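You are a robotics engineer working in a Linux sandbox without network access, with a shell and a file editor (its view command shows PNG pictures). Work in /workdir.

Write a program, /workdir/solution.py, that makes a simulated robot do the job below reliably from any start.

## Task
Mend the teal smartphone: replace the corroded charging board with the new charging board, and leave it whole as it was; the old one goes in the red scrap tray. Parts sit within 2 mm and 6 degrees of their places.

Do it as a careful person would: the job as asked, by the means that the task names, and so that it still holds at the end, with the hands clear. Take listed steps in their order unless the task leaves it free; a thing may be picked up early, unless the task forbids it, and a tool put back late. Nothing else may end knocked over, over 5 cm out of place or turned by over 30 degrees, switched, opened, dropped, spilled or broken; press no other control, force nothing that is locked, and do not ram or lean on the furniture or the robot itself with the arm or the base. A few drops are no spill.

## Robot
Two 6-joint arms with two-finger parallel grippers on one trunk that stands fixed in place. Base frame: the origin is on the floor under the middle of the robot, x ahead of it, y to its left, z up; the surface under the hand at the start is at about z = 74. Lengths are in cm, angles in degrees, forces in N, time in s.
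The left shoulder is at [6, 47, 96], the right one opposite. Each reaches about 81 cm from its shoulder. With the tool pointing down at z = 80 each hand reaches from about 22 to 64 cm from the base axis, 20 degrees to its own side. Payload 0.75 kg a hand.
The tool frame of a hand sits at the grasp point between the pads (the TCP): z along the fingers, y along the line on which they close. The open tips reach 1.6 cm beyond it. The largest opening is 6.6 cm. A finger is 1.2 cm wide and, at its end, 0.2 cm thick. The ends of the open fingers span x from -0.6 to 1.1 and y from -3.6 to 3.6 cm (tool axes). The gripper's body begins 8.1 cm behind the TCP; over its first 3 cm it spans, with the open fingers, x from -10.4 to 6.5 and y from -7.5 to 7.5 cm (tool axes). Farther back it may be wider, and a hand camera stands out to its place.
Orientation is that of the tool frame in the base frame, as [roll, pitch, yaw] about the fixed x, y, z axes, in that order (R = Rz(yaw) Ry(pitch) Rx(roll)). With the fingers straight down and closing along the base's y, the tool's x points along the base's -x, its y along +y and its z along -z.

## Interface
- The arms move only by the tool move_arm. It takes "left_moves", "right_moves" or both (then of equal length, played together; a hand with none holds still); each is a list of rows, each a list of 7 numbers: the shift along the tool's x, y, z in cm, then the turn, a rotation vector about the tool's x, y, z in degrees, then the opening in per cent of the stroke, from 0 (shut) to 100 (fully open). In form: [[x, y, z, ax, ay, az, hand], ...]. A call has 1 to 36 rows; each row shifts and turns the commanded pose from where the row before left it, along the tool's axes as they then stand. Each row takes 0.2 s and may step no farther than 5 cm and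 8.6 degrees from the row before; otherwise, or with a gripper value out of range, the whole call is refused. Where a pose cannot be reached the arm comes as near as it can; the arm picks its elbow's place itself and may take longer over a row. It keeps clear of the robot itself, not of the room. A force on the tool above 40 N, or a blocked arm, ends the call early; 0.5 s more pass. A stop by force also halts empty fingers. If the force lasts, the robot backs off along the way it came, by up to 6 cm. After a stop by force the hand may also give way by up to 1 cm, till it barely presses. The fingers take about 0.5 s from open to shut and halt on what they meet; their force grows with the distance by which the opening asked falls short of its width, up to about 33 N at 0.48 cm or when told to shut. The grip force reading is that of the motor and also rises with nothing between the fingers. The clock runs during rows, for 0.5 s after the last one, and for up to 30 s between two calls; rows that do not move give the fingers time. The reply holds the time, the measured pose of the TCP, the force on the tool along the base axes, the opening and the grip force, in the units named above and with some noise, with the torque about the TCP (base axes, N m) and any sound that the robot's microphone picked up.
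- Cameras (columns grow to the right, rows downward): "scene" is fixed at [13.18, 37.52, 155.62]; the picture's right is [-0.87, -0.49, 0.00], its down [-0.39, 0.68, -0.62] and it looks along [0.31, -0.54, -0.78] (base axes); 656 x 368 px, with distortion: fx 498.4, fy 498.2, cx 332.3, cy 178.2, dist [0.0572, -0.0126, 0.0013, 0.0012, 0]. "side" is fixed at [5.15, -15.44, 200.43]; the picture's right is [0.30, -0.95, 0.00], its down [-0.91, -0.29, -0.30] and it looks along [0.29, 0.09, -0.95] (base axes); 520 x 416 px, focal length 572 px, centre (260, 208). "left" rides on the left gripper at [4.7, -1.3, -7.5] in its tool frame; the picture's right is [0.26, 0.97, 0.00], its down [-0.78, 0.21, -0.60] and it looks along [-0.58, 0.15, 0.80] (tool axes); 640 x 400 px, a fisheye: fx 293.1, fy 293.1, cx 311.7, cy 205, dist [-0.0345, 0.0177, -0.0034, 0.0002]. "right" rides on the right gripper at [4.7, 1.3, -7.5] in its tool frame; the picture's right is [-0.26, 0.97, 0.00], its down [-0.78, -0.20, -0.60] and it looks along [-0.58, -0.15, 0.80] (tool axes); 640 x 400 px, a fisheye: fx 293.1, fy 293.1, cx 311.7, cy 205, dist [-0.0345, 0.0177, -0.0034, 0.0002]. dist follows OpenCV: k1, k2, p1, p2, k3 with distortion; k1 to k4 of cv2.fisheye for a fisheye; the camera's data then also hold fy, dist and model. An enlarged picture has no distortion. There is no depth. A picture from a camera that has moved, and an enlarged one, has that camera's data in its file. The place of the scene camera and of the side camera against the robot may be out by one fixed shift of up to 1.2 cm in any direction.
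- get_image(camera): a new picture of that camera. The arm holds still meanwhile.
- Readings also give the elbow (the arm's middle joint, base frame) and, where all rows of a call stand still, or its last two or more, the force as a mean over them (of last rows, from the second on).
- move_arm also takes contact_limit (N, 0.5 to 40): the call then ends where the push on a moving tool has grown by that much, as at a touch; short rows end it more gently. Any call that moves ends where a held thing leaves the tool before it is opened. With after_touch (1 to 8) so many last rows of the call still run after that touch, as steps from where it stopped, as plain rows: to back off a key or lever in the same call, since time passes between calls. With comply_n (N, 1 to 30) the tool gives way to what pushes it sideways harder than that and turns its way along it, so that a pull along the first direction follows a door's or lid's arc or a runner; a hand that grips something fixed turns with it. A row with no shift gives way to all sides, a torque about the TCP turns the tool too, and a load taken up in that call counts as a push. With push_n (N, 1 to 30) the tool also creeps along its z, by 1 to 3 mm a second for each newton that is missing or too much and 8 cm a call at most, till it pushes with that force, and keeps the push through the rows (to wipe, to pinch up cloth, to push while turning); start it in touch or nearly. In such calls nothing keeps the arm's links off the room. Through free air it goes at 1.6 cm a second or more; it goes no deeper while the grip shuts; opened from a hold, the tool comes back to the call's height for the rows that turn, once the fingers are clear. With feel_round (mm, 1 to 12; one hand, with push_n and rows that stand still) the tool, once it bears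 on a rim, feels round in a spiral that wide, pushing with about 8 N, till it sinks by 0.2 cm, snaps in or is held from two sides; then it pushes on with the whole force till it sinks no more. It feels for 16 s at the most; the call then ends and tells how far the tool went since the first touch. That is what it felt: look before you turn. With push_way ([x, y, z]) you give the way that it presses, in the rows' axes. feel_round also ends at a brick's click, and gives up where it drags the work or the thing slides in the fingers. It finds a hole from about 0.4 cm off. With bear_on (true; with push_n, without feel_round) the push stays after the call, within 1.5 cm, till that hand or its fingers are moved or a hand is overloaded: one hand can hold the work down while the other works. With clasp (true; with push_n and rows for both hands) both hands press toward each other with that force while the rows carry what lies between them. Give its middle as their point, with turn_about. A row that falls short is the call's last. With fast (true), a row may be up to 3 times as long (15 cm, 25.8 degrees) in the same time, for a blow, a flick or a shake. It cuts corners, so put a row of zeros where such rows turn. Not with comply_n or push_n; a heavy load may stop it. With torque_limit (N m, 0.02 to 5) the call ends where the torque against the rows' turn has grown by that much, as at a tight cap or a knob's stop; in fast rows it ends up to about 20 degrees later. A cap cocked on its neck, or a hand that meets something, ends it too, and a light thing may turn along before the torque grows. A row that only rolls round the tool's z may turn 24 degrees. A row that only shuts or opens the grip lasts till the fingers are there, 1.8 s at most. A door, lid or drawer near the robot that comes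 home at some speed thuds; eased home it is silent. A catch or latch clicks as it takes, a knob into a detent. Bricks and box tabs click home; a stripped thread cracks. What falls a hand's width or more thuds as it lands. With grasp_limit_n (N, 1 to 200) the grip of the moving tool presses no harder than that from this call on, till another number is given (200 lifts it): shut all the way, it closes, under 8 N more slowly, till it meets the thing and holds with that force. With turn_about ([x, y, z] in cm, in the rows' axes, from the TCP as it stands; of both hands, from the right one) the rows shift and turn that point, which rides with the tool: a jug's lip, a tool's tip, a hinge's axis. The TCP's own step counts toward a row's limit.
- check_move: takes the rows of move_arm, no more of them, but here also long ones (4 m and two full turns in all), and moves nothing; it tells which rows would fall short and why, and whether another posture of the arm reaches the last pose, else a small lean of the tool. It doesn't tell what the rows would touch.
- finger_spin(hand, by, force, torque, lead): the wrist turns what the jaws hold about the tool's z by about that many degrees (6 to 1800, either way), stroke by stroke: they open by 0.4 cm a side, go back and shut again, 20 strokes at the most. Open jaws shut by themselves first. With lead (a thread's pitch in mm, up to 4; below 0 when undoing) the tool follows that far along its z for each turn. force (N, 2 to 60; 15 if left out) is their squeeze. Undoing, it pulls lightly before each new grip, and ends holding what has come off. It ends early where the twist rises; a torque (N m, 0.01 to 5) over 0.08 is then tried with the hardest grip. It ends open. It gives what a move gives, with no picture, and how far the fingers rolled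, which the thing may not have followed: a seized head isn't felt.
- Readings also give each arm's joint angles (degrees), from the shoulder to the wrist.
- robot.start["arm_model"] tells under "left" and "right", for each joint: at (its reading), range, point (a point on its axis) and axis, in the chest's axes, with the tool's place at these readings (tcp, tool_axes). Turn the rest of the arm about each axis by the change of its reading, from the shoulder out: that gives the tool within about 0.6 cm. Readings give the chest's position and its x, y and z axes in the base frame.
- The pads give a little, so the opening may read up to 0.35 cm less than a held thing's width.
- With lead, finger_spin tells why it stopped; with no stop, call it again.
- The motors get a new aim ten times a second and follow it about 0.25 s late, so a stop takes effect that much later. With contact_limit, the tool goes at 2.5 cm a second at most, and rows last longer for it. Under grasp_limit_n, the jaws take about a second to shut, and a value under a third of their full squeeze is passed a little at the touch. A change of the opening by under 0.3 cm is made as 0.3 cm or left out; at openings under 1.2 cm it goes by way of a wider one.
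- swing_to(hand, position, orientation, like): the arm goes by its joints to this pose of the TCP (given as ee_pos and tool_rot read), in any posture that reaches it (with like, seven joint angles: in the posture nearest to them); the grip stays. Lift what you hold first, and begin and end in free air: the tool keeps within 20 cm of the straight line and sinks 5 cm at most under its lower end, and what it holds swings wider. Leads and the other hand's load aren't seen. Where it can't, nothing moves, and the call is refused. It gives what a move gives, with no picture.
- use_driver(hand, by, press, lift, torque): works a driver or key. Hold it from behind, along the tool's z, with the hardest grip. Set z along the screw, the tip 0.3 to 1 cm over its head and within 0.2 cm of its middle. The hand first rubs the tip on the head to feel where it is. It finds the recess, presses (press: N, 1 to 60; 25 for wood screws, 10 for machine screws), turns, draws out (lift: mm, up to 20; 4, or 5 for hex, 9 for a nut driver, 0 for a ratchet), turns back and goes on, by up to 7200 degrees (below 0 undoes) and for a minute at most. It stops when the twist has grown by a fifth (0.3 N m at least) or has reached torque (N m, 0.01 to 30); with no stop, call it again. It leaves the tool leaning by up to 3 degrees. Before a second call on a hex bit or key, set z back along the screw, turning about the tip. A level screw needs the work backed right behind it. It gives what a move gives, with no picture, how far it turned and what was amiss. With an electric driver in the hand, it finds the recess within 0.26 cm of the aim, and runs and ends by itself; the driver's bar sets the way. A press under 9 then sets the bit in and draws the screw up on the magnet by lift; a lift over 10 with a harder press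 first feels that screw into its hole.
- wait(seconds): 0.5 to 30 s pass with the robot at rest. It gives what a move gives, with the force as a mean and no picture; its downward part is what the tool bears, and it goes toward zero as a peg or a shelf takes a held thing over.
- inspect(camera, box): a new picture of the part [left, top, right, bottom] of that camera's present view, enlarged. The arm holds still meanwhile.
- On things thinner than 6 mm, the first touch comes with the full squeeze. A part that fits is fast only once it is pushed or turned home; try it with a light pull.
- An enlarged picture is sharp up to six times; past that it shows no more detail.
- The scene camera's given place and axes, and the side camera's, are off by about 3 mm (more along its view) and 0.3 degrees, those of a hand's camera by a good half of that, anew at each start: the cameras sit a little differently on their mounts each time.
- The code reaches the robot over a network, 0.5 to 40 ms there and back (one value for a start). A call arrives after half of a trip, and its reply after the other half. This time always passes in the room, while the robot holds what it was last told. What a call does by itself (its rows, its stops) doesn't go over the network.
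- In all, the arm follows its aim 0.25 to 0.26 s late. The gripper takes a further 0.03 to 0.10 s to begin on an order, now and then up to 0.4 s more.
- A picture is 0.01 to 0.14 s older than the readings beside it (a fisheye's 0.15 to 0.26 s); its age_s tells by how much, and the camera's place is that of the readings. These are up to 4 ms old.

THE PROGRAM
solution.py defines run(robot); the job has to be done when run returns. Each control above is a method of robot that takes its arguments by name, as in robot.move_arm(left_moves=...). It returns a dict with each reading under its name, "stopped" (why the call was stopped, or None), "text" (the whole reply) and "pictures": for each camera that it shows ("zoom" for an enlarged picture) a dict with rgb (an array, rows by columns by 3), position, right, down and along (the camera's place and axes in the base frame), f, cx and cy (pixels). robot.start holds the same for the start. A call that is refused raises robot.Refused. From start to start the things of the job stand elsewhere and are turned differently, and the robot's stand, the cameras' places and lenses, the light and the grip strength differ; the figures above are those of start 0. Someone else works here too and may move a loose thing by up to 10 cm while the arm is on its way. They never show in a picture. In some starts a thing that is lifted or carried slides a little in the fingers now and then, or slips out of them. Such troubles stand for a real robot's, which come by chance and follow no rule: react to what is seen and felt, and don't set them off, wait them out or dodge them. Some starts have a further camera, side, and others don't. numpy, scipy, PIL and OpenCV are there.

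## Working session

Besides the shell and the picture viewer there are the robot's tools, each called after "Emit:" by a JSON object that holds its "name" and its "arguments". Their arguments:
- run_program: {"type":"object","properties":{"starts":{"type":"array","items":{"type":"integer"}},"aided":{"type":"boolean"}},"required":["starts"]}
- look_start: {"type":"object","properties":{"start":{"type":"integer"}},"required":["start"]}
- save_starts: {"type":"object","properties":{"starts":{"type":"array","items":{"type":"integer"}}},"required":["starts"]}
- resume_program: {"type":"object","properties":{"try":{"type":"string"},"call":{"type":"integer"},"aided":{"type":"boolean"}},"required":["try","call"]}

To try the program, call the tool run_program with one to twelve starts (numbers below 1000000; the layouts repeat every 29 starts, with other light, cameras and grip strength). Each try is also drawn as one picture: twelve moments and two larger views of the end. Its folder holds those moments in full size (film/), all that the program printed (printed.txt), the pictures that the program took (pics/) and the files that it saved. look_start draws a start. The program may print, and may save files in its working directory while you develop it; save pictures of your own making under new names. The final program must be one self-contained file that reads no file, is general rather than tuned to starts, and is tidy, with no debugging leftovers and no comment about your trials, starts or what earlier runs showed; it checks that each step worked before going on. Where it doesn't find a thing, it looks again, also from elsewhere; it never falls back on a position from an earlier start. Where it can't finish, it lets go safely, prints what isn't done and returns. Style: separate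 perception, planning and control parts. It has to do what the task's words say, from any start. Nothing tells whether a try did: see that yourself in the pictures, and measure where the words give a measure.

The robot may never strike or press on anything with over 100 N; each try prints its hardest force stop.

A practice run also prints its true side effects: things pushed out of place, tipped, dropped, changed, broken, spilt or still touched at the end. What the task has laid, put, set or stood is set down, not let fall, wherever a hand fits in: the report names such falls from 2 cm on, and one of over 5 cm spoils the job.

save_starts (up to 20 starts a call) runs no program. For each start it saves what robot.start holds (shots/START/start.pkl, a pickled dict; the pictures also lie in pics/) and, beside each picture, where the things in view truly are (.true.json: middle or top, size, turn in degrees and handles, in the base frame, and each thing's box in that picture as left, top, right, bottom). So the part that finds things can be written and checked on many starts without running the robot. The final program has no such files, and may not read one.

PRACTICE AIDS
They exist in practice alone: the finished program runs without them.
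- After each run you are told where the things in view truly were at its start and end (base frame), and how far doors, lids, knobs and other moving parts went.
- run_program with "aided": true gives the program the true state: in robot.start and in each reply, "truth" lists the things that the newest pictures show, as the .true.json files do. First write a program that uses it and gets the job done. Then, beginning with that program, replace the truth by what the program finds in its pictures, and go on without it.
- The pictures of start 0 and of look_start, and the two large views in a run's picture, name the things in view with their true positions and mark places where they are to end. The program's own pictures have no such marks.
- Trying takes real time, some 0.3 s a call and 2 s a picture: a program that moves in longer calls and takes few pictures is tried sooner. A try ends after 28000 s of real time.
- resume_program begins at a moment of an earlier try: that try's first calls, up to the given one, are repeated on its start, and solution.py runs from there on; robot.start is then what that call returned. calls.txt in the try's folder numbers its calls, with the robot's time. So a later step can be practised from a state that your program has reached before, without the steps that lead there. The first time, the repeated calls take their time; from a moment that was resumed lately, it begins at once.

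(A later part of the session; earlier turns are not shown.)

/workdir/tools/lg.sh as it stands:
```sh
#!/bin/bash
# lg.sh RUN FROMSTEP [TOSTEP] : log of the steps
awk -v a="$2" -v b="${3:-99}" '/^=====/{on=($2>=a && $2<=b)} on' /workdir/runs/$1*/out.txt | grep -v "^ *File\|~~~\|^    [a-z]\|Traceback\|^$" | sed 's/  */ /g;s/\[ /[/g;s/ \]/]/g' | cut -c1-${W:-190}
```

```bash
cd /workdir && export W=150; tools/lg.sh 023_start2 1 | grep -v "pick\|lift\|resem"; echo; tools/lg.sh 023_start5 9 | grep -v "resem"; echo; tools/lg.sh 023_start4 8 | grep -v "pick\|lift\|resem\|press"
```

```text
===== 1 take out the back cover call 4 real 56 cpu 23
12 grip 15 [0.01 0.01 0.02] | l tip [-1.42 0.01 0.76] F [9. -16. 9.] gap 5.72 off [0.3 0.4]
13 !! ['heard: pop'] None
17 spot check back cover 4804 0 94
21 set back cover 0.05 | l tip [-14.1 2.05 -1.05] F [2. -5. 8.] gap 5.72 off [1.2 -0.2]
25 fit#45 COVER r0.7 0.56/359 [-0.08 -0.09 -0.14] [-0.3 0.9 11.9] 0.1s
25 lies back cover [-13.87 0.75 -1.06] -78.07 0.99
 T new -5.8,12.5,-0.1 y0 t0 z-0.3 | cover -13.7,0.5,-0.9 y-77 t0 z-1.4 | battery -0.9,0,0.6 y0 t0 z0.4 | spk -5,1.6,0.8 y0 t0 z0.4 | coil -0.8,0,0.8 y
===== 2 take out the charging coil call 25 real 105 cpu 25
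41 grip 15 [0.02 0.08 -0.01] | l tip [-0.68 -0.02 0.93] F [-4. 5. 5.] gap 4.96 off [1.3 -2.8]
46 spot check charging coil 3188 0 1592
50 set charging coil 0.47 | l tip [-15.26 -11.15 -0.61] F [-9. 21. 5.] gap 4.96 off [-1. 1.9]
51 spot charging coil [-10. 20.25 -1.12] 90.0 [15]
54 spot check charging coil 3164 0 2231
58 set charging coil 0.04 | l tip [-11.54 19.9 -1.04] F [6. -3. 10.] gap 4.96 off [2.6 -2.4]
62 lies charging coil [-11.85 19.83 -1.13] 92.92 1.14
 T battery -0.9,0.1,0.6 y0 t0 z0.4 | coil -12.1,19.5,-1.1 y92 t0 z-1.4
===== 3 take out the connector guard call 62 real 173 cpu 27
65 fit#64 HOLDER r0.1 0.50/514 [0. 0. -0.] [-0. 0. 0.] 0.0s
70 fit#67 HOLDER r0.1 0.52/503 [0.01 0.01 0.] [-0.1 0.1 0.1] 0.0s
72 fit#70 HOLDER r0.1 0.53/478 [0. 0.01 0.] [-0.1 0.1 0.] 0.0s
73 grip 5 [-0.01 -0.05 0.01] | l tip [-5.04 -0.59 0.91] F [6. -8. 8.] gap 1.6 off [2. -3.4]
74 !! ['heard: pop'] None
78 spot check connector guard 880 0 4289
83 set connector guard 0.05 | l tip [-17.62 6.43 -1.24] F [-6. 13. 6.] gap 1.6 off [0.8 -0.6]
87 lies connector guard [-17.6 6.46 -1.2] 1.02 0.0
 T cover -13.3,-0.6,-0.9 y-76 t0 z-1.4 | battery -0.9,0,0.6 y-1 t0 z0.4 | guard -17.5,6.5,-1.2 y2 t0 z-1.4
===== 4 take out the loudspeaker call 87 real 213 cpu 29
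89 fit#74 HOLDER r0.1 0.58/511 [0. -0. -0.01] [0. 0. 0.1] 0.0s
94 fit#78 HOLDER r0.1 0.54/451 [0. -0. -0.01] [-0. 0. 0.] 0.0s
96 fit#82 HOLDER r0.1 0.59/453 [0. -0. -0.01] [-0. 0. -0.] 0.0s
99 grip 0 [0.05 0.03 -0.] | l tip [-5.02 1.59 0.75] F [-8. 12. 6.] gap 1.4 off [1.7 -3.1]
104 spot check loudspeaker 665 0 1764
109 set loudspeaker 0.05 | l tip [-17.33 9.99 -1.05] F [-6. 12. 7.] gap 1.4 off [1.1 -0.9]
113 lies loudspeaker [-17.26 9.96 -1.05] -0.32 0.03
 T spk -17.3,9.9,-1 y0 t0 z-1.4 | old -5,0,0.5 y-1 t0 z0.3
===== 5 take out the battery call 113 real 252 cpu 30
131 grip 15 [-0. -0.02 -0.05] | l tip [-0.8 -0.02 0.83] F [-8. 10. 0.] gap 4.28 off [0.3 -2.6]
136 spot check battery 3354 15 15
136 TROUBLE there is no room on the bench for the battery
137 TROUBLE there is no room on the bench for the battery
138 TROUBLE there is no room on the bench for the battery
<run_path>.Trouble: there is no room on the bench for the battery
 T battery -14.8,14.1,3.8 y2 t1 z3.5 | cable -0.9,-0.8,0.5 y0 t0 z0.3

===== 9 fit the link cable call 278 real 486 cpu 44
284 fit#185 CABLE r0.3 0.61/222 [0.02 0.05 -0.] [0. 0. -0.2] 0.0s
284 pick link cable 0.71 [0.12 0.05 -0.79] | r tip [-15.96 -10.07 -0.24] F [-4. -4. 7.] gap 2.78 off [0.8 -0.1]
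287 touch -0.23 | r tip [-15.96 -10.38 -1.47] F [-6. -7. 14.] gap 2.78 off [1.7 0.1]
293 touch -0.01 | r tip [-15.78 -10.25 -1.48] F [-5. -8. 14.] gap 2.76 off [1.6 0.1]
296 !! ['stopped in row 1 (right hand): the force on the tool passed its limit at 48 N (the readings are from after the stop); the commanded pose is n
296 grip 20 [0.1 -0.57 0.24] | r tip [-15.7 -10.67 -1.52] F [0. 2. 2.] gap 1.64 off [-0. -0.]
297 TROUBLE the fingers did not close on the link cable
303 pick link cable 0.71 [0.14 0.02 -0.69] | r tip [-15.74 -10.65 -0.59] F [-3. -4. 6.] gap 2.84 off [0.8 0.]
305 pick link cable 0.71 [0.03 0.05 -0.75] | r tip [-15.61 -10.62 -0.53] F [-4. -6. 3.] gap 2.84 off [0.3 0.1]
307 touch -0.0 | r tip [-15.65 -10.77 -1.48] F [-4. -8. 15.] gap 2.84 off [1.5 0.3]
310 !! ['stopped in row 1 (right hand): the force on the tool passed its limit at 48 N (the readings are from after the stop); the commanded pose is n
310 grip 20 [0.02 -0.6 0.23] | r tip [-15.63 -11.26 -1.51] F [-1. -2. 0.] gap 1.78 off [-0. -0.]
311 TROUBLE the fingers did not close on the link cable
318 pick link cable 0.71 [-0.03 0.11 -0.74] | r tip [-15.63 -11.12 -0.54] F [0. -0. 3.] gap 2.78 off [0.7 -0.1]
320 touch -0.04 | r tip [-15.75 -11.46 -1.52] F [-5. -7. 14.] gap 2.78 off [1.5 0.]
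323 !! ['stopped in row 1 (right hand): the force on the tool passed its limit at 44 N (the readings are from after the stop); the commanded pose is n
323 grip 20 [0.01 -0.65 0.23] | r tip [-15.73 -11.86 -1.55] F [-0. -1. -2.] gap 1.68 off [0. 0.]
324 TROUBLE the fingers did not close on the link cable
<run_path>.Trouble: the fingers did not close on the link cable
 T cable -19.3,-10.8,-1.2 y-8 t0 z-1.4

===== 8 fit the new board call 192 real 363 cpu 36
197 fit#140 HOLDER r0.1 0.61/900 [0. -0. -0.01] [0.1 0.1 -0.] 0.1s
204 touch 0.33 | l tip [-6.06 10.53 0.01] F [-11. 12. 11.] gap 2.17 off [1.2 0.3]
206 fit#144 NEW_BOARD r0.3 0.48/258 [0.04 -0.02 -0.] [0.1 0. -0.8] 0.1s
207 grip 0 [-0.28 0.03 0.02] | l tip [-5.98 10.56 0.04] F [-8. 9. 10.] gap 0.63 off [1.2 0.5]
212 spot check new board 1403 0 23
216 set new board 0.22 | l tip [-15.31 -1.14 -1.] F [-11. 28. 6.] gap 0.63 off [0.7 0.2]
220 lies new board [-13.05 -1.38 -1.35] -89.85 0.45
233 touch -0.09 | r tip [-14.88 -1.5 -1.42] F [-5. -8. 10.] gap 2.17 off [0.5 1.6]
235 fit#149 NEW_BOARD r0.3 0.47/262 [0. 0.02 0.] [-0. -0. 0.3] 0.1s
236 grip 0 [-0.09 0.02 0.] | r tip [-14.83 -1.46 -1.38] F [-2. -3. 10.] gap 0.63 off [0.6 1.6]
241 fit#151 HOLDER r0.1 0.59/420 [0.01 -0. -0.01] [0.1 0. -0.] 0.0s
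241 seat new board [-0.19 -0.39 1.47] 0.44 [-0.12 -0.03 -0.01 0.57 0.26 -0.2]
243 fit#155 HOLDER r0.1 0.57/415 [0. 0. -0.] [0. 0. 0.] 0.0s
243 seat new board [-0. -0.04 0.77] 0.05 [-0.12 -0.04 -0.02 0.71 0.32 -0.16]
249 fit#159 HOLDER r0.1 0.56/406 [-0. 0. -0.] [-0. 0.1 0.] 0.0s
249 seat new board [-0.05 0.04 0.41] 0.06 [-0.11 -0.04 -0.02 0.85 0.34 -0.07]
253 fit#163 HOLDER r0.1 0.57/527 [0.01 0. -0.] [-0. 0.3 -0.] 0.0s
253 check new board True [0.04 -0. 0.04] 0.08 0.05
 T new -5,0,0.5 y1 t0 z0.3
===== 9 fit the link cable call 253 real 462 cpu 40
264 touch -0.11 | r tip [-10.19 -25.56 -1.42] F [-4. -4. 20.] gap 2.76 off [2.6 -0.4]
269 touch 0.04 | r tip [-9.93 -25.59 -1.37] F [-0. -3. 16.] gap 2.76 off [2.2 -0.3]
274 touch -0.02 | r tip [-10.04 -25.62 -1.39] F [-1. -3. 12.] gap 2.8 off [2. -0.3]
278 grip 10 [0.51 0.1 -0.53] | r tip [-10.12 -25.48 -0.67] F [7. 6. -11.] gap 0.0 off [-0.4 -0.3]
279 TROUBLE the fingers did not close on the link cable
287 touch -0.05 | r tip [-10.05 -25.58 -1.45] F [-4. -4. 18.] gap 2.8 off [2.3 -0.6]
292 touch -0.0 | r tip [-9.79 -25.55 -1.45] F [-2. -3. 20.] gap 2.76 off [2.3 -0.5]
295 !! ['stopped in row 1 (right hand): the force on the tool passed its limit at 40 N (the readings are from after the stop); the commanded pose is n
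295 grip 10 [0.22 0.16 0.19] | r tip [-9.81 -25.41 -1.44] F [1. 2. 2.] gap 1.29 off [0. 0.]
301 seat link cable [-0.22 0.12 1.55] 0.45 [0.17 0.01 0.16 0.03 -0.8 0.27]
304 seat link cable [-0.16 -0.22 0.4] 0.42 [0.18 0.01 0.15 0.02 -0.81 0.29]
310 seat link cable [0.02 0.06 0.33] 0.06 [0.18 0.01 0.15 -0.03 -0.82 0.07]
314 check link cable True [0.1 0.01 0.] 0.1 0.0
 T cable -0.9,-0.8,0.7 y0 t0 z0.4
327 !! ['stopped in row 12 (right hand): the force on the tool passed its limit at 40 N (the readings are from after the stop); the commanded pose is 
327 TROUBLE the right arm stopped: stopped in row 12 (right hand): the force on the tool passed its limit at 40 N (the readings are from after the sto
345 fit#197 HOLDER r0.3 0.50/566 [-0.06 0.02 0.19] [-0.7 -0. 0.3] 0.2s
345 fit#198 HOLDER r0.1 0.57/460 [0.06 -0.01 0.] [0.1 0. -0.1] 0.0s
349 !! ['heard: pop'] None
350 !! ['stopped in row 9 (right hand): the force on the tool passed its limit at 40 N (the readings are from after the stop); the commanded pose is n
350 TROUBLE the right arm stopped: stopped in row 9 (right hand): the force on the tool passed its limit at 40 N (the readings are from after the stop
FAILED ^^^^^^^^
<run_path>.Trouble: the right arm stopped: stopped in row 9 (right hand): the force on the tool passed its limit at 40 N (the readings are from after 
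 T new -4.9,0.1,0.5 y0 t0 z0.3 | frame 0,0,0.5 y0 t0 z0.0 | cable -1.3,-0.3,0.8 y-2 t22 z0.3
```

```bash
cd /workdir; ls; wc -l src/*.py tools/*; cat src/a_base.py src/b_solid.py
```

```text
dev.json
pics
runs
shots
solution.py
src
start0
tools
view
    68 src/a_base.py
    91 src/b_solid.py
    60 src/c_models.py
   356 src/d_vision.py
    57 src/f_kin.py
    78 src/g_arm.py
   134 src/h_hand.py
   154 src/i_bench.py
   145 src/j_plan.py
   295 src/k_handling.py
   144 src/l_repair.py
    81 tools/dev.py
    83 tools/dv.py
    88 tools/ex.py
     3 tools/lg.sh
    31 tools/lib0.py
    80 tools/lib1.py
     2 tools/mk.sh
    15 tools/mont.py
    18 tools/ov.py
    24 tools/plot.py
    22 tools/pv.py
    27 tools/util.py
  2056 total
"""Mend the teal smartphone: swap its corroded charging board for the new one.

The file has four parts: shapes (what things look like), perception (where they are),
control (moving the soft arms) and planning (the steps of the repair and their checks).
Lengths are in cm and angles in degrees.  Poses are 4 x 4 matrices.
"""
import itertools

import cv2
import numpy as np
from scipy.ndimage import maximum_filter1d
from scipy.spatial import ConvexHull, Delaunay
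from scipy.spatial.transform import Rotation


class Trouble(Exception):
    """A step could not be done."""


def turn(vector):
    return Rotation.from_rotvec(vector, degrees=True).as_matrix()


def turn_of(matrix):
    return Rotation.from_matrix(matrix).as_rotvec(degrees=True)


def pose(position=(0, 0, 0), rotation=None, yaw=0.0):
    result = np.eye(4)
    result[:3, :3] = turn([0, 0, yaw]) if rotation is None else rotation
    result[:3, 3] = position
    return result


def inverse(p):
    return pose(-p[:3, :3].T @ p[:3, 3], p[:3, :3].T)


def apply(p, points):
    return np.asarray(points, float) @ p[:3, :3].T + p[:3, 3]


def nudge(step):
    """The pose for a small step: three shifts, then a rotation vector."""
    return pose(step[:3], turn(step[3:]))


def rigid(p):
    """The same pose, rid of the rounding errors that would grow from one correction to the next."""
    return nudge(step_of(p))


def step_of(p):
    return np.r_[p[:3, 3], turn_of(p[:3, :3])]


def yaw_of(p):
    return float(np.degrees(np.arctan2(p[1, 0], p[0, 0])))


def tilt_of(p):
    return float(np.degrees(np.arccos(np.clip(p[2, 2], -1, 1))))


def wrap(angle, period=360.0):
    return (angle + period / 2) % period - period / 2


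# ----------------------------------------------------------------------------- shapes

class Solid:
    """A convex solid of one colour, with the edges by which it can be found."""

    def __init__(self, corners, colour, edges=(), side=None):
        planes = ConvexHull(corners).equations
        self.planes = planes[np.unique(planes.round(5), axis=0, return_index=True)[1]]
        self.corners = np.asarray(corners, float)
        self.colour = np.array(colour, float)
        self.side = 0.7 * self.colour if side is None else np.array(side, float)
        self.edges = list(edges)


def prism(outline, z0, z1, colour, side=None, sharp=True):
    low = np.c_[outline, np.full(len(outline), z0)]
    top = np.c_[outline, np.full(len(outline), z1)]
    rings = [top, low] if z1 - z0 > 0.08 else [top]
    edges = [(ring[i - 1], ring[i]) for ring in rings for i in range(len(ring))]
    return Solid(np.r_[low, top], colour, edges if sharp else (), side)


def rounded(x0, x1, y0, y1, radius):
    corners = np.array([(x1, y1), (x0, y1), (x0, y0), (x1, y0)], float)
    if not radius:
        return corners
    signs = np.array([(1, 1), (-1, 1), (-1, -1), (1, -1)])
    return np.array([c - radius * s + radius * np.array([np.cos(a), np.sin(a)])
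                     for k, (c, s) in enumerate(zip(corners, signs))
                     for a in np.radians(90 * k + np.arange(0, 91, 22.5))])


def box(x0, x1, y0, y1, z0, z1, colour, radius=0.0, **options):
    return prism(rounded(x0, x1, y0, y1, radius), z0, z1, colour, **options)


def wall(length, width, radius, thickness, z0, z1, colour, **options):
    """A closed wall with rounded corners about the origin, as a list of solids."""
    outer, inner = (rounded(d - length / 2, length / 2 - d, d - width / 2, width / 2 - d, radius - d)
                    for d in (0, thickness))
    pieces = [prism(np.array([outer[i - 1], outer[i], inner[i], inner[i - 1]]), z0, z1, colour, **options)
              for i in range(len(outer))]
    for piece in pieces:
        piece.edges = piece.edges[1::2]
    return pieces


def disc(x, y, radius, z0, z1, colour, **options):
    angles = np.radians(np.arange(0, 360, 18))
    return prism(np.c_[x + radius * np.cos(angles), y + radius * np.sin(angles)], z0, z1, colour, **options)


class Body:
    """A rigid thing made of solids."""

    def __init__(self, solids, spacing=0.1):
        self.solids = solids
        self.corners = np.concatenate([s.corners for s in solids])
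        self.low, self.high = self.corners.min(0), self.corners.max(0)
        self.middle = (self.low + self.high) / 2
        self.middles = np.array([(s.corners.min(0) + s.corners.max(0)) / 2 for s in solids])
        self.radii = np.array([np.linalg.norm(s.corners - m, axis=1).max() for s, m in zip(solids, self.middles)])
        points, tangents = [np.zeros((0, 3))], [np.zeros((0, 3))]
        for solid in solids:
            for a, b in solid.edges:
                length = np.linalg.norm(b - a)
                count = max(1, int(length / spacing))
                points.append(a + np.outer((np.arange(count) + 0.5) / count, b - a))
                tangents.append(np.tile((b - a) / length, (count, 1)))
        self.points, self.tangents = np.concatenate(points), np.concatenate(tangents)

    def cast(self, origin, rays):
        """How far each unit ray goes till it meets the body, and the colour there."""
        depth, colour = np.full(len(rays), np.inf), np.zeros((len(rays), 3))
        offsets = self.middles - origin
        near = (offsets ** 2).sum(1)[:, None] - (offsets @ rays.T) ** 2 < self.radii[:, None] ** 2
        for solid, candidates in zip(self.solids, near):
            index = np.flatnonzero(candidates)
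            if not len(index):
                continue
            rate = rays[index] @ solid.planes[:, :3].T
            reach = -(solid.planes[:, :3] @ origin + solid.planes[:, 3]) / np.where(rate == 0, 1e-12, rate)
            entries = np.where(rate < 0, reach, -np.inf)
            enter, leave = entries.max(1), np.where(rate >= 0, reach, np.inf).min(1)
            hit = (enter < leave) & (enter > 0) & (enter < depth[index])
            on_top = solid.planes[entries[hit].argmax(1), 2] > 0.5
            depth[index[hit]] = enter[hit]
            colour[index[hit]] = np.where(on_top[:, None], solid.colour, solid.side)
        return depth, colour
```

```bash
cd /workdir; cat src/c_models.py
```

```text
BENCH = -1.4
BENCH_GREY = np.array([140.0, 138.0, 135.0])
ORANGE, TEAL, STEEL, BLACK = (175, 82, 28), (35, 100, 100), (150, 150, 150), (25, 25, 25)
DARK, SLATE, BLUE, AMBER, COPPER = (40, 40, 43), (52, 52, 54), (20, 50, 115), (130, 90, 10), (135, 75, 22)
PAD_GREY, STOP_GREY, WHITE, FINGER_GREY = (88, 84, 78), (95, 95, 97), (180, 175, 170), (35, 33, 32)
GOLD, PAD_BLUE, RED = (130, 90, 25), (116, 133, 150), (125, 22, 22)

HOLDER = Body(
    [box(-8.2, 8.2, -4.39, 4.39, -1.4, 0, ORANGE, radius=0.58)]
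    + [disc(x, y, 0.29, 0, 0.1, (120, 118, 115)) for x in (-7.42, 7.42) for y in (-3.61, 3.61)]
    + [box(x - 0.6, x + 0.6, y - 0.2, y + 0.2, 0, 0.44, STOP_GREY, side=(45, 45, 45))
       for x in (-4.6, 4.6) for y in (-3.24, 3.24)]
    + [box(x - 0.4, x + 0.4, -1.8, 1.8, 0, 0.44, STOP_GREY, side=(45, 45, 45)) for x in (-6.85, 6.85)])
COVER = Body([box(-6.3, 6.3, -2.9, 2.9, 0.46, 1.38, TEAL, radius=0.78, side=(50, 75, 75)),
              disc(4.97, 1.55, 0.7, 1.38, 1.42, BLACK), box(4.67, 5.29, 0.09, 0.5, 1.38, 1.39, WHITE)])
FRAME = Body([box(-6.2, 6.2, -2.8, 2.8, 0, 0.3, (30, 30, 32), radius=0.68, sharp=False)]
             + wall(12.6, 5.8, 0.78, 0.15, 0, 0.5, DARK, side=BLACK)
             + [box(2.25, 5.92, -2.6, 2.6, 0.3, 0.47, BLUE, radius=0.4), box(4.1, 5.61, -2.2, 0.2, 0.47, 0.7, STEEL),
                box(2.4, 3.3, 1.1, 2.3, 0.47, 0.65, BLACK), box(4.3, 5.6, 0.91, 2.19, 0.47, 1.13, BLACK),
                disc(4.97, 1.55, 0.47, 1.13, 1.14, STEEL), disc(4.97, 1.55, 0.36, 1.13, 1.145, BLACK),
                box(-3.7, 1.9, -0.15, 2.2, 0.3, 0.4, PAD_GREY), box(-3.7, 1.9, -2.2, -1.45, 0.3, 0.4, PAD_GREY)])
COIL = Body([box(-2.8, 1.2, -2.5, 2.5, 0.6, 1.15, SLATE), disc(-0.8, 0, 1.845, 1.15, 1.16, COPPER),
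             disc(-0.8, 0, 0.8, 1.15, 1.165, SLATE)])
BATTERY = Body([box(-3.7, 1.9, -2.2, 2.2, 0.4, 0.9, WHITE), box(1.45, 1.86, -2.16, 2.16, 0.9, 0.91, BLACK)])
GUARD = Body([box(-5.85, -4.15, -1.55, 0.45, 0.8, 1.2, STEEL)]
             + [disc(-5, y, 0.12, 1.2, 1.205, BLACK) for y in (-1.25, 0.15)])
SPEAKER = Body([box(-5.7, -4.3, 0.8, 2.3, 0.45, 1.14, BLACK), box(-5.45, -4.55, 1.05, 2.05, 1.14, 1.15, (120, 120, 120))])
CABLE = Body([box(-4.0, 2.1, -1.4, -0.2, 0.3, 0.38, AMBER)]
             + [solid for x in (-4.55, 2.65) for solid in (box(x - 0.35, x + 0.35, -1.5, -0.1, 0.5, 0.8, AMBER),
                                                           box(x - 0.24, x + 0.24, -1.4, -0.2, 0.78, 0.81, STOP_GREY))]
             + [box(x - 0.15, x + 0.15, -1.4, -0.2, 0.45, 0.55, AMBER, sharp=False) for x in (-4.05, 2.15)])
PAD = Body([box(-7.2, -2.8, -3.8, 3.8, -0.8, -0.6, PAD_BLUE, radius=0.4), box(-6.0, -4.0, -1.75, 1.75, -0.6, 0.3, PAD_BLUE)])
TRAY = Body([box(-6.0, 6.0, -4.25, 4.25, -1.4, -1.0, RED, radius=0.7, sharp=False)]
            + wall(12.5, 9.0, 0.9, 0.3, -1.4, 0.8, RED, side=RED))


def board(colour, shell):
    socket = [(-5.865, -5.725, 0.775, 2.325), (-4.275, -4.135, 0.775, 2.325),
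              (-5.725, -4.275, 0.635, 0.775), (-5.725, -4.275, 2.325, 2.465)]
    return Body([box(-5.9, -4.1, -2.5, 2.5, 0.3, 0.45, colour), box(-5.79, -4.52, -2.39, -1.66, 0.45, 0.78, BLACK),
                 box(-5.9, -5.18, -0.44, 0.44, 0.45, 0.74, shell, radius=0.1), box(-4.8, -4.3, -1.4, -0.2, 0.44, 0.46, GOLD)]
                + [box(*piece, 0.45, 0.55, BLACK) for piece in socket])


def finger(sign):
    """One finger in the tool frame, with the gripping edge of its tip at y = 0."""
    blade = np.array([(0.89, 0, 1.6), (0.89, 0.18, 1.6), (-0.1, 0, 1.57), (-0.1, 0.18, 1.57),
                      (1.88, 0.53, -3.4), (1.88, 2.41, -3.4), (-1.88, 0.5, -3.4), (-1.88, 2.41, -3.4)]) * [1, sign, 1]
    edges = [(blade[a], blade[b]) for a, b in ((0, 1), (0, 2), (1, 5), (2, 6), (0, 4))]
    profile = [(1.9 + 1.1 * np.cos(a), -5.3 + 1.1 * np.sin(a)) for a in np.radians(range(0, 360, 30))]
    profile += [(1.9, -3.4), (-1.9, -3.4), (-2.6, -5.5), (-2.6, -8.0), (2.6, -8.0)]
    knuckle = np.array([(x, sign * y, z) for x, z in profile for y in (0.55, 3.0)])
    return Body([Solid(blade, FINGER_GREY, edges, FINGER_GREY), Solid(knuckle, FINGER_GREY, (), FINGER_GREY)], 0.04)


PHONE_IN_HOLDER = Body(HOLDER.solids + FRAME.solids[:21] + COVER.solids)
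OLD_BOARD, NEW_BOARD = board((50, 58, 30), (110, 85, 65)), board(BLUE, STEEL)
FINGERS = {sign: finger(sign) for sign in (-1, 1)}
```

```bash
cd /workdir; cat src/f_kin.py src/g_arm.py src/h_hand.py
```

```text
# ----------------------------------------------------------------------------- control

class Chain:
    """The kinematics of one arm, in the base frame."""

    LIVE = [0, 1, 3, 4, 5, 6]

    def __init__(self, start, side):
        model = start["arm_model"][side]
        chest = np.array(start["chest position"]).round(1)
        self.zero = np.array(model["at"])[self.LIVE]
        self.range = np.array(model["range"])[self.LIVE]
        self.points = np.array(model["point"])[self.LIVE] + chest
        self.axes = np.array(model["axis"])[self.LIVE]
        self.axes /= np.linalg.norm(self.axes, axis=1, keepdims=True)
        self.tool = pose(model["tcp"] + chest, Rotation.from_matrix(np.transpose(model["tool_axes"])).as_matrix())
        self.shoulder, self.wrist = self.points[1], apply(inverse(self.tool), self.points[4])

    def forward(self, joints):
        """The tool's pose and its Jacobian, per degree."""
        carried, axes, points = np.eye(4), [], []
        for axis, point, rotation in zip(self.axes, self.points, turn(self.axes * (joints - self.zero)[:, None])):
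            axes.append(carried[:3, :3] @ axis)
            points.append(apply(carried, point))
            carried = carried @ pose(point - rotation @ point, rotation)
        tool = carried @ self.tool
        return tool, np.c_[np.radians(np.cross(axes, tool[:3, 3] - np.array(points))), axes].T

    def solve(self, tool, joints):
        for _ in range(80):
            now, jacobian = self.forward(joints)
            step = np.linalg.solve(jacobian.T @ jacobian + 1e-5 * np.eye(6), jacobian.T @ miss(tool, now))
            joints = joints + step * min(1.0, 15 / (np.abs(step).max() + 1e-12))
            if np.abs(step).max() < 1e-4:
                break
        return joints

    def posture(self, tool):
        """The joint angles for a tool pose, found from the posture at the start."""
        heading = tool[:3, 3] - self.shoulder, self.tool[:3, 3] - self.shoulder
        guess = self.zero.copy()
        guess[0] += wrap(np.degrees(np.arctan2(*heading[0][1::-1]) - np.arctan2(*heading[1][1::-1]))) * self.axes[0, 2]
        guess[5] += yaw_of(tool @ inverse(self.forward(guess)[0])) * np.sign(self.axes[5, 2])
        joints = self.solve(tool, guess)
        joints[5] = self.range[5].mean() + wrap(joints[5] - self.range[5].mean())
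        return joints

    def stretch(self, tool):
        """How far the wrist is from the shoulder with the tool at this pose."""
        return np.linalg.norm(apply(tool, self.wrist) - self.shoulder)


def miss(goal, now):
    """The shift and the turn, along the outer axes, that lead from one pose to another."""
    return np.r_[goal[:3, 3] - now[:3, 3], turn_of(goal[:3, :3] @ now[:3, :3].T)]


class Arm:
    """One soft arm.  Its joints stick within a band about their aim, so each aim is led by that band."""

    BAND, WIDENING = np.array([0.17, 1.19, 0.3, 0.08, 0.24, 0.12]), np.array([0, 0.012, -0.011, 0, 0, 0])
    SAG = np.array([0, -0.025, 0, 0, 0, 0])
    TOLERANCE = np.array([0.03, 0.03, 0.08, 0.8, 0.8, 0.5])
    RELUCTANCE = np.array([3.0, 2.0, 1.5, 0.4, 0.5, 0.3])

    def __init__(self, robot, side):
        self.robot, self.side, self.chain = robot, side, Chain(robot.start, side)
        self.opening, self.offset = 100.0, np.array([0, -0.6, 0, 0, 0, 0])
        self.note(robot.start)
        self.aim = self.tool.copy()

    def note(self, reply):
        """Take over the readings of a reply."""
        side = self.side
        rotation = Rotation.from_euler("xyz", reply[side + "_tool_rot"], degrees=True).as_matrix()
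        self.tool = pose(reply[side + "_ee_pos"], rotation)
        self.joints = self.chain.solve(self.tool, np.array(reply[side + "_joint angles"])[Chain.LIVE])
        self.gap, self.force = reply[side + "_finger_gap"], np.array(reply[side + "_force"])
        self.stopped = reply.get("stopped")
        self.heard = " ".join(line for line in reply.get("text", "").split("\n") if line.startswith("heard"))

    def send(self, aims, rest=0, **options):
        """Run through these joint aims, one row for each."""
        rows = []
        for joints in aims:
            target = self.chain.forward(joints)[0]
            step = step_of(inverse(self.aim) @ target)
            for left in range(int(max(np.linalg.norm(step[:3]) / 4.5, np.linalg.norm(step[3:]) / 8) + 1), 0, -1):
                step = (step_of(inverse(self.aim) @ target) / left).round(2)
                self.aim = self.aim @ nudge(step)
                rows.append([*map(float, step), self.opening])
        rows += [[0.0] * 6 + [self.opening]] * rest
        for first in range(0, len(rows), 36):
            self.note(self.robot.move_arm(**{self.side + "_moves": rows[first:first + 36]}, **options))
            if self.stopped:
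                self.aim = self.tool.copy()
                break

    def lead(self, joints, way):
        """How far the aims must lie beyond the joints to move them a given way; that grows with the arm's reach."""
        reach = np.linalg.norm((apply(self.chain.forward(joints)[0], self.chain.wrist) - self.chain.shoulder)[:2])
        return self.offset + self.SAG * (reach - 44) + (self.BAND + self.WIDENING * (reach - 44)) * way

    def follow(self, path, rest=0, learn=0.5, **options):
        """Move through a list of joint positions."""
        ways = np.tanh(np.diff([self.joints, *path], axis=0) / 0.06)
        self.send([joints + self.lead(joints, way) for joints, way in zip(path, ways)], rest, **options)
        if not self.stopped:
            self.offset = self.offset + learn * np.clip(path[-1] - self.joints, -0.8, 0.8)

    def line(self, goal, pace):
        """Joint positions along the straight way to a tool pose."""
        joints, end = self.joints, self.chain.posture(goal)
        count = int(max(np.linalg.norm(miss(goal, self.tool)[:3]) / pace, np.abs(end - joints)[3:].max() / 7.5) + 1)
        path = []
        for share in np.arange(1, count + 1) / count:
            between = self.chain.forward(self.joints + share * (end - self.joints))[0]
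            between[:3, 3] = self.tool[:3, 3] + share * (goal[:3, 3] - self.tool[:3, 3])
            joints = self.chain.solve(between, joints)
            path.append(joints)
        return path

    def near(self, goal, point):
        """Joints close to the present ones that put a point of the tool where it is at the goal pose."""
        joints = self.joints.copy()
        for _ in range(3):
            tool, jacobian = self.chain.forward(joints)
            jacobian[:3] += np.radians(np.cross(jacobian[3:].T, tool[:3, :3] @ point)).T
            error = miss(goal @ pose(point), tool @ pose(point))
            joints += np.linalg.lstsq(np.r_[jacobian / self.TOLERANCE[:, None], np.diag(self.RELUCTANCE)],
                                      np.r_[error / self.TOLERANCE, self.RELUCTANCE * (self.joints - joints)],
                                      rcond=None)[0]
        return joints


TIP = pose([0.4, 0, 1.59])
STROKE = 6.6


def attitude(yaw=0.0, lean=0.0):
    """Fingers down and closing across the given heading, with their tips leaning toward it."""
    return turn([0, 0, yaw]) @ turn([0, -lean, 0]) @ np.diag([-1.0, 1.0, -1.0])


def raised(place, height):
    return pose([0, 0, height]) @ place


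class Hand:
    """An arm with its fingers and its camera.  It is steered by the pose of its finger tips in the holder's frame."""

    def __init__(self, robot, side, holder):
        self.robot, self.side, self.arm = robot, side, Arm(robot, side)
        self.lens = View(robot.start["pictures"][side])
        self.nominal = inverse(self.arm.chain.tool) @ self.lens.pose
        self.mount, self.base = self.nominal.copy(), inverse(holder)
        self.shift, self.skew = np.zeros(3), np.eye(3)
        self.anchored, self.squeeze = False, 200

    @property
    def tip(self):
        read = self.base @ self.arm.tool @ TIP
        return pose(read[:3, 3] + self.shift, self.skew @ read[:3, :3])

    @property
    def camera(self):
        return self.tip @ inverse(TIP) @ self.mount

    @property
    def lowest(self):
        """The height of the lower corner of the finger tips."""
        return self.tip[2, 3] - 0.5 * abs(self.tip[2, 0])

    def fingers(self):
        return [(FINGERS[sign], self.tip @ inverse(TIP) @ pose([0, sign * self.arm.gap / 2, 0])) for sign in (-1, 1)]

    def tool_for(self, tip):
        return inverse(self.base) @ pose(tip[:3, 3] - self.shift, self.skew.T @ tip[:3, :3]) @ inverse(TIP)

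    def correct(self, motion):
        """Take into account that the fixed things appear moved by this much."""
        true, tip = inverse(motion) @ self.tip, self.tip
        self.shift = self.shift + true[:3, 3] - tip[:3, 3]
        self.skew = turn(turn_of(true[:3, :3] @ tip[:3, :3].T @ self.skew))

    def distance(self, point):
        """How far a point is from the shoulder, on the level."""
        return np.linalg.norm((point - apply(self.base, self.arm.chain.shoulder))[:2])

    def stretch(self, tip):
        """How far the arm has to reach for a pose; infinite if a joint would come to its end."""
        chain, tool = self.arm.chain, self.tool_for(tip)
        stretch = chain.stretch(tool)
        if stretch > 60:
            return stretch
        joints = chain.posture(tool)
        return stretch if ((joints > chain.range[:, 0] + 4) & (joints < chain.range[:, 1] - 4)).all() else np.inf

    def look(self, points=None, least=110):
        """A picture, enlarged so that it holds these points if any are given."""
        if points is None:
            view = View(self.robot.get_image(camera=self.side)["pictures"][self.side])
        else:
            view = enlarge(self.robot, self.side, self.lens, apply(inverse(self.camera), points), least)
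        self.arm.tool = rigid(view.pose @ inverse(self.nominal))
        view.pose = self.camera
        return view

    def calibrate(self):
        """Find how the camera sits on the hand, from a picture of the open fingers."""
        view = self.look(np.concatenate([apply(place, body.corners[:4]) for body, place in self.fingers()]), 280)
        result = fit(view, self.fingers(), [], [], self.tip, [0.2, 0.2, 0.2, 0.2, 0.2, 0.2], reach=0.35)
        if result.support > 0.6:
            self.mount = inverse(result.motion @ self.tip @ inverse(TIP)) @ self.camera
        return result.support > 0.6

    def check(self):
        if self.arm.stopped:
            raise Trouble(f"the {self.side} arm stopped: {self.arm.stopped}")

    def grip(self, opening, squeeze=200):
        self.arm.opening = float(np.clip(100 * opening / STROKE, 0, 100))
        self.arm.send([], rest=2, **({} if squeeze == self.squeeze else {"grasp_limit_n": squeeze}))
        self.squeeze = squeeze

    def go(self, tip, pace=3.0, **options):
        self.arm.follow(self.arm.line(self.tool_for(tip), pace), **options)
        self.check()

    def rise(self, height, pace=1.0, **options):
        self.go(raised(self.tip, height), pace, **{"learn": 0.0, **options})

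    def travel(self, tip, floor):
        """Go to a pose in free air, no lower than the floor on the way, and come to rest for a picture."""
        far = np.linalg.norm((tip - self.tip)[:2, 3]) > 1.5
        if far and self.tip[2, 3] < floor - 0.4:
            self.rise(floor - self.tip[2, 3])
        if far and tip[2, 3] < floor - 0.3:
            self.go(raised(tip, floor - tip[2, 3]))
            self.go(tip, pace=1.0, rest=1)
        else:
            self.go(tip, rest=2)

    def step(self, tip, point=(0, 0, 0), **options):
        """One small move that puts a point, given in the frame of the tips, where it is at this pose."""
        joints = self.arm.near(self.tool_for(tip), apply(TIP, point))
        self.arm.follow([(joints + self.arm.joints) / 2, joints], **options)
        self.check()

    def touch(self):
        """Sink till something bears the hand.  Only the shoulder is moved, so the tips do not slide once in touch."""
        for _ in range(4):
            before, joints = self.tip[2, 3], self.arm.joints
            down = np.eye(6)[1] / -self.arm.chain.forward(joints)[1][2, 1]
            self.arm.follow([joints + depth * down for depth in (0.25, 0.5, 0.7)], learn=0.0)
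            self.check()
            if before - self.tip[2, 3] < 0.33:
                return
        raise Trouble(f"the {self.side} hand feels nothing under it")

    def settle(self, tip, points, across, upright, tries=4):
        """Step toward a pose till the readings put these points within the given distances of their goals."""
        for _ in range(tries):
            self.step(tip, np.mean(points, 0), rest=1)
            errors = apply(self.tip, points) - apply(tip, points)
            if np.linalg.norm(errors[:, :2], axis=1).max() < across and abs(errors[:, 2].mean()) < upright:
                break
```

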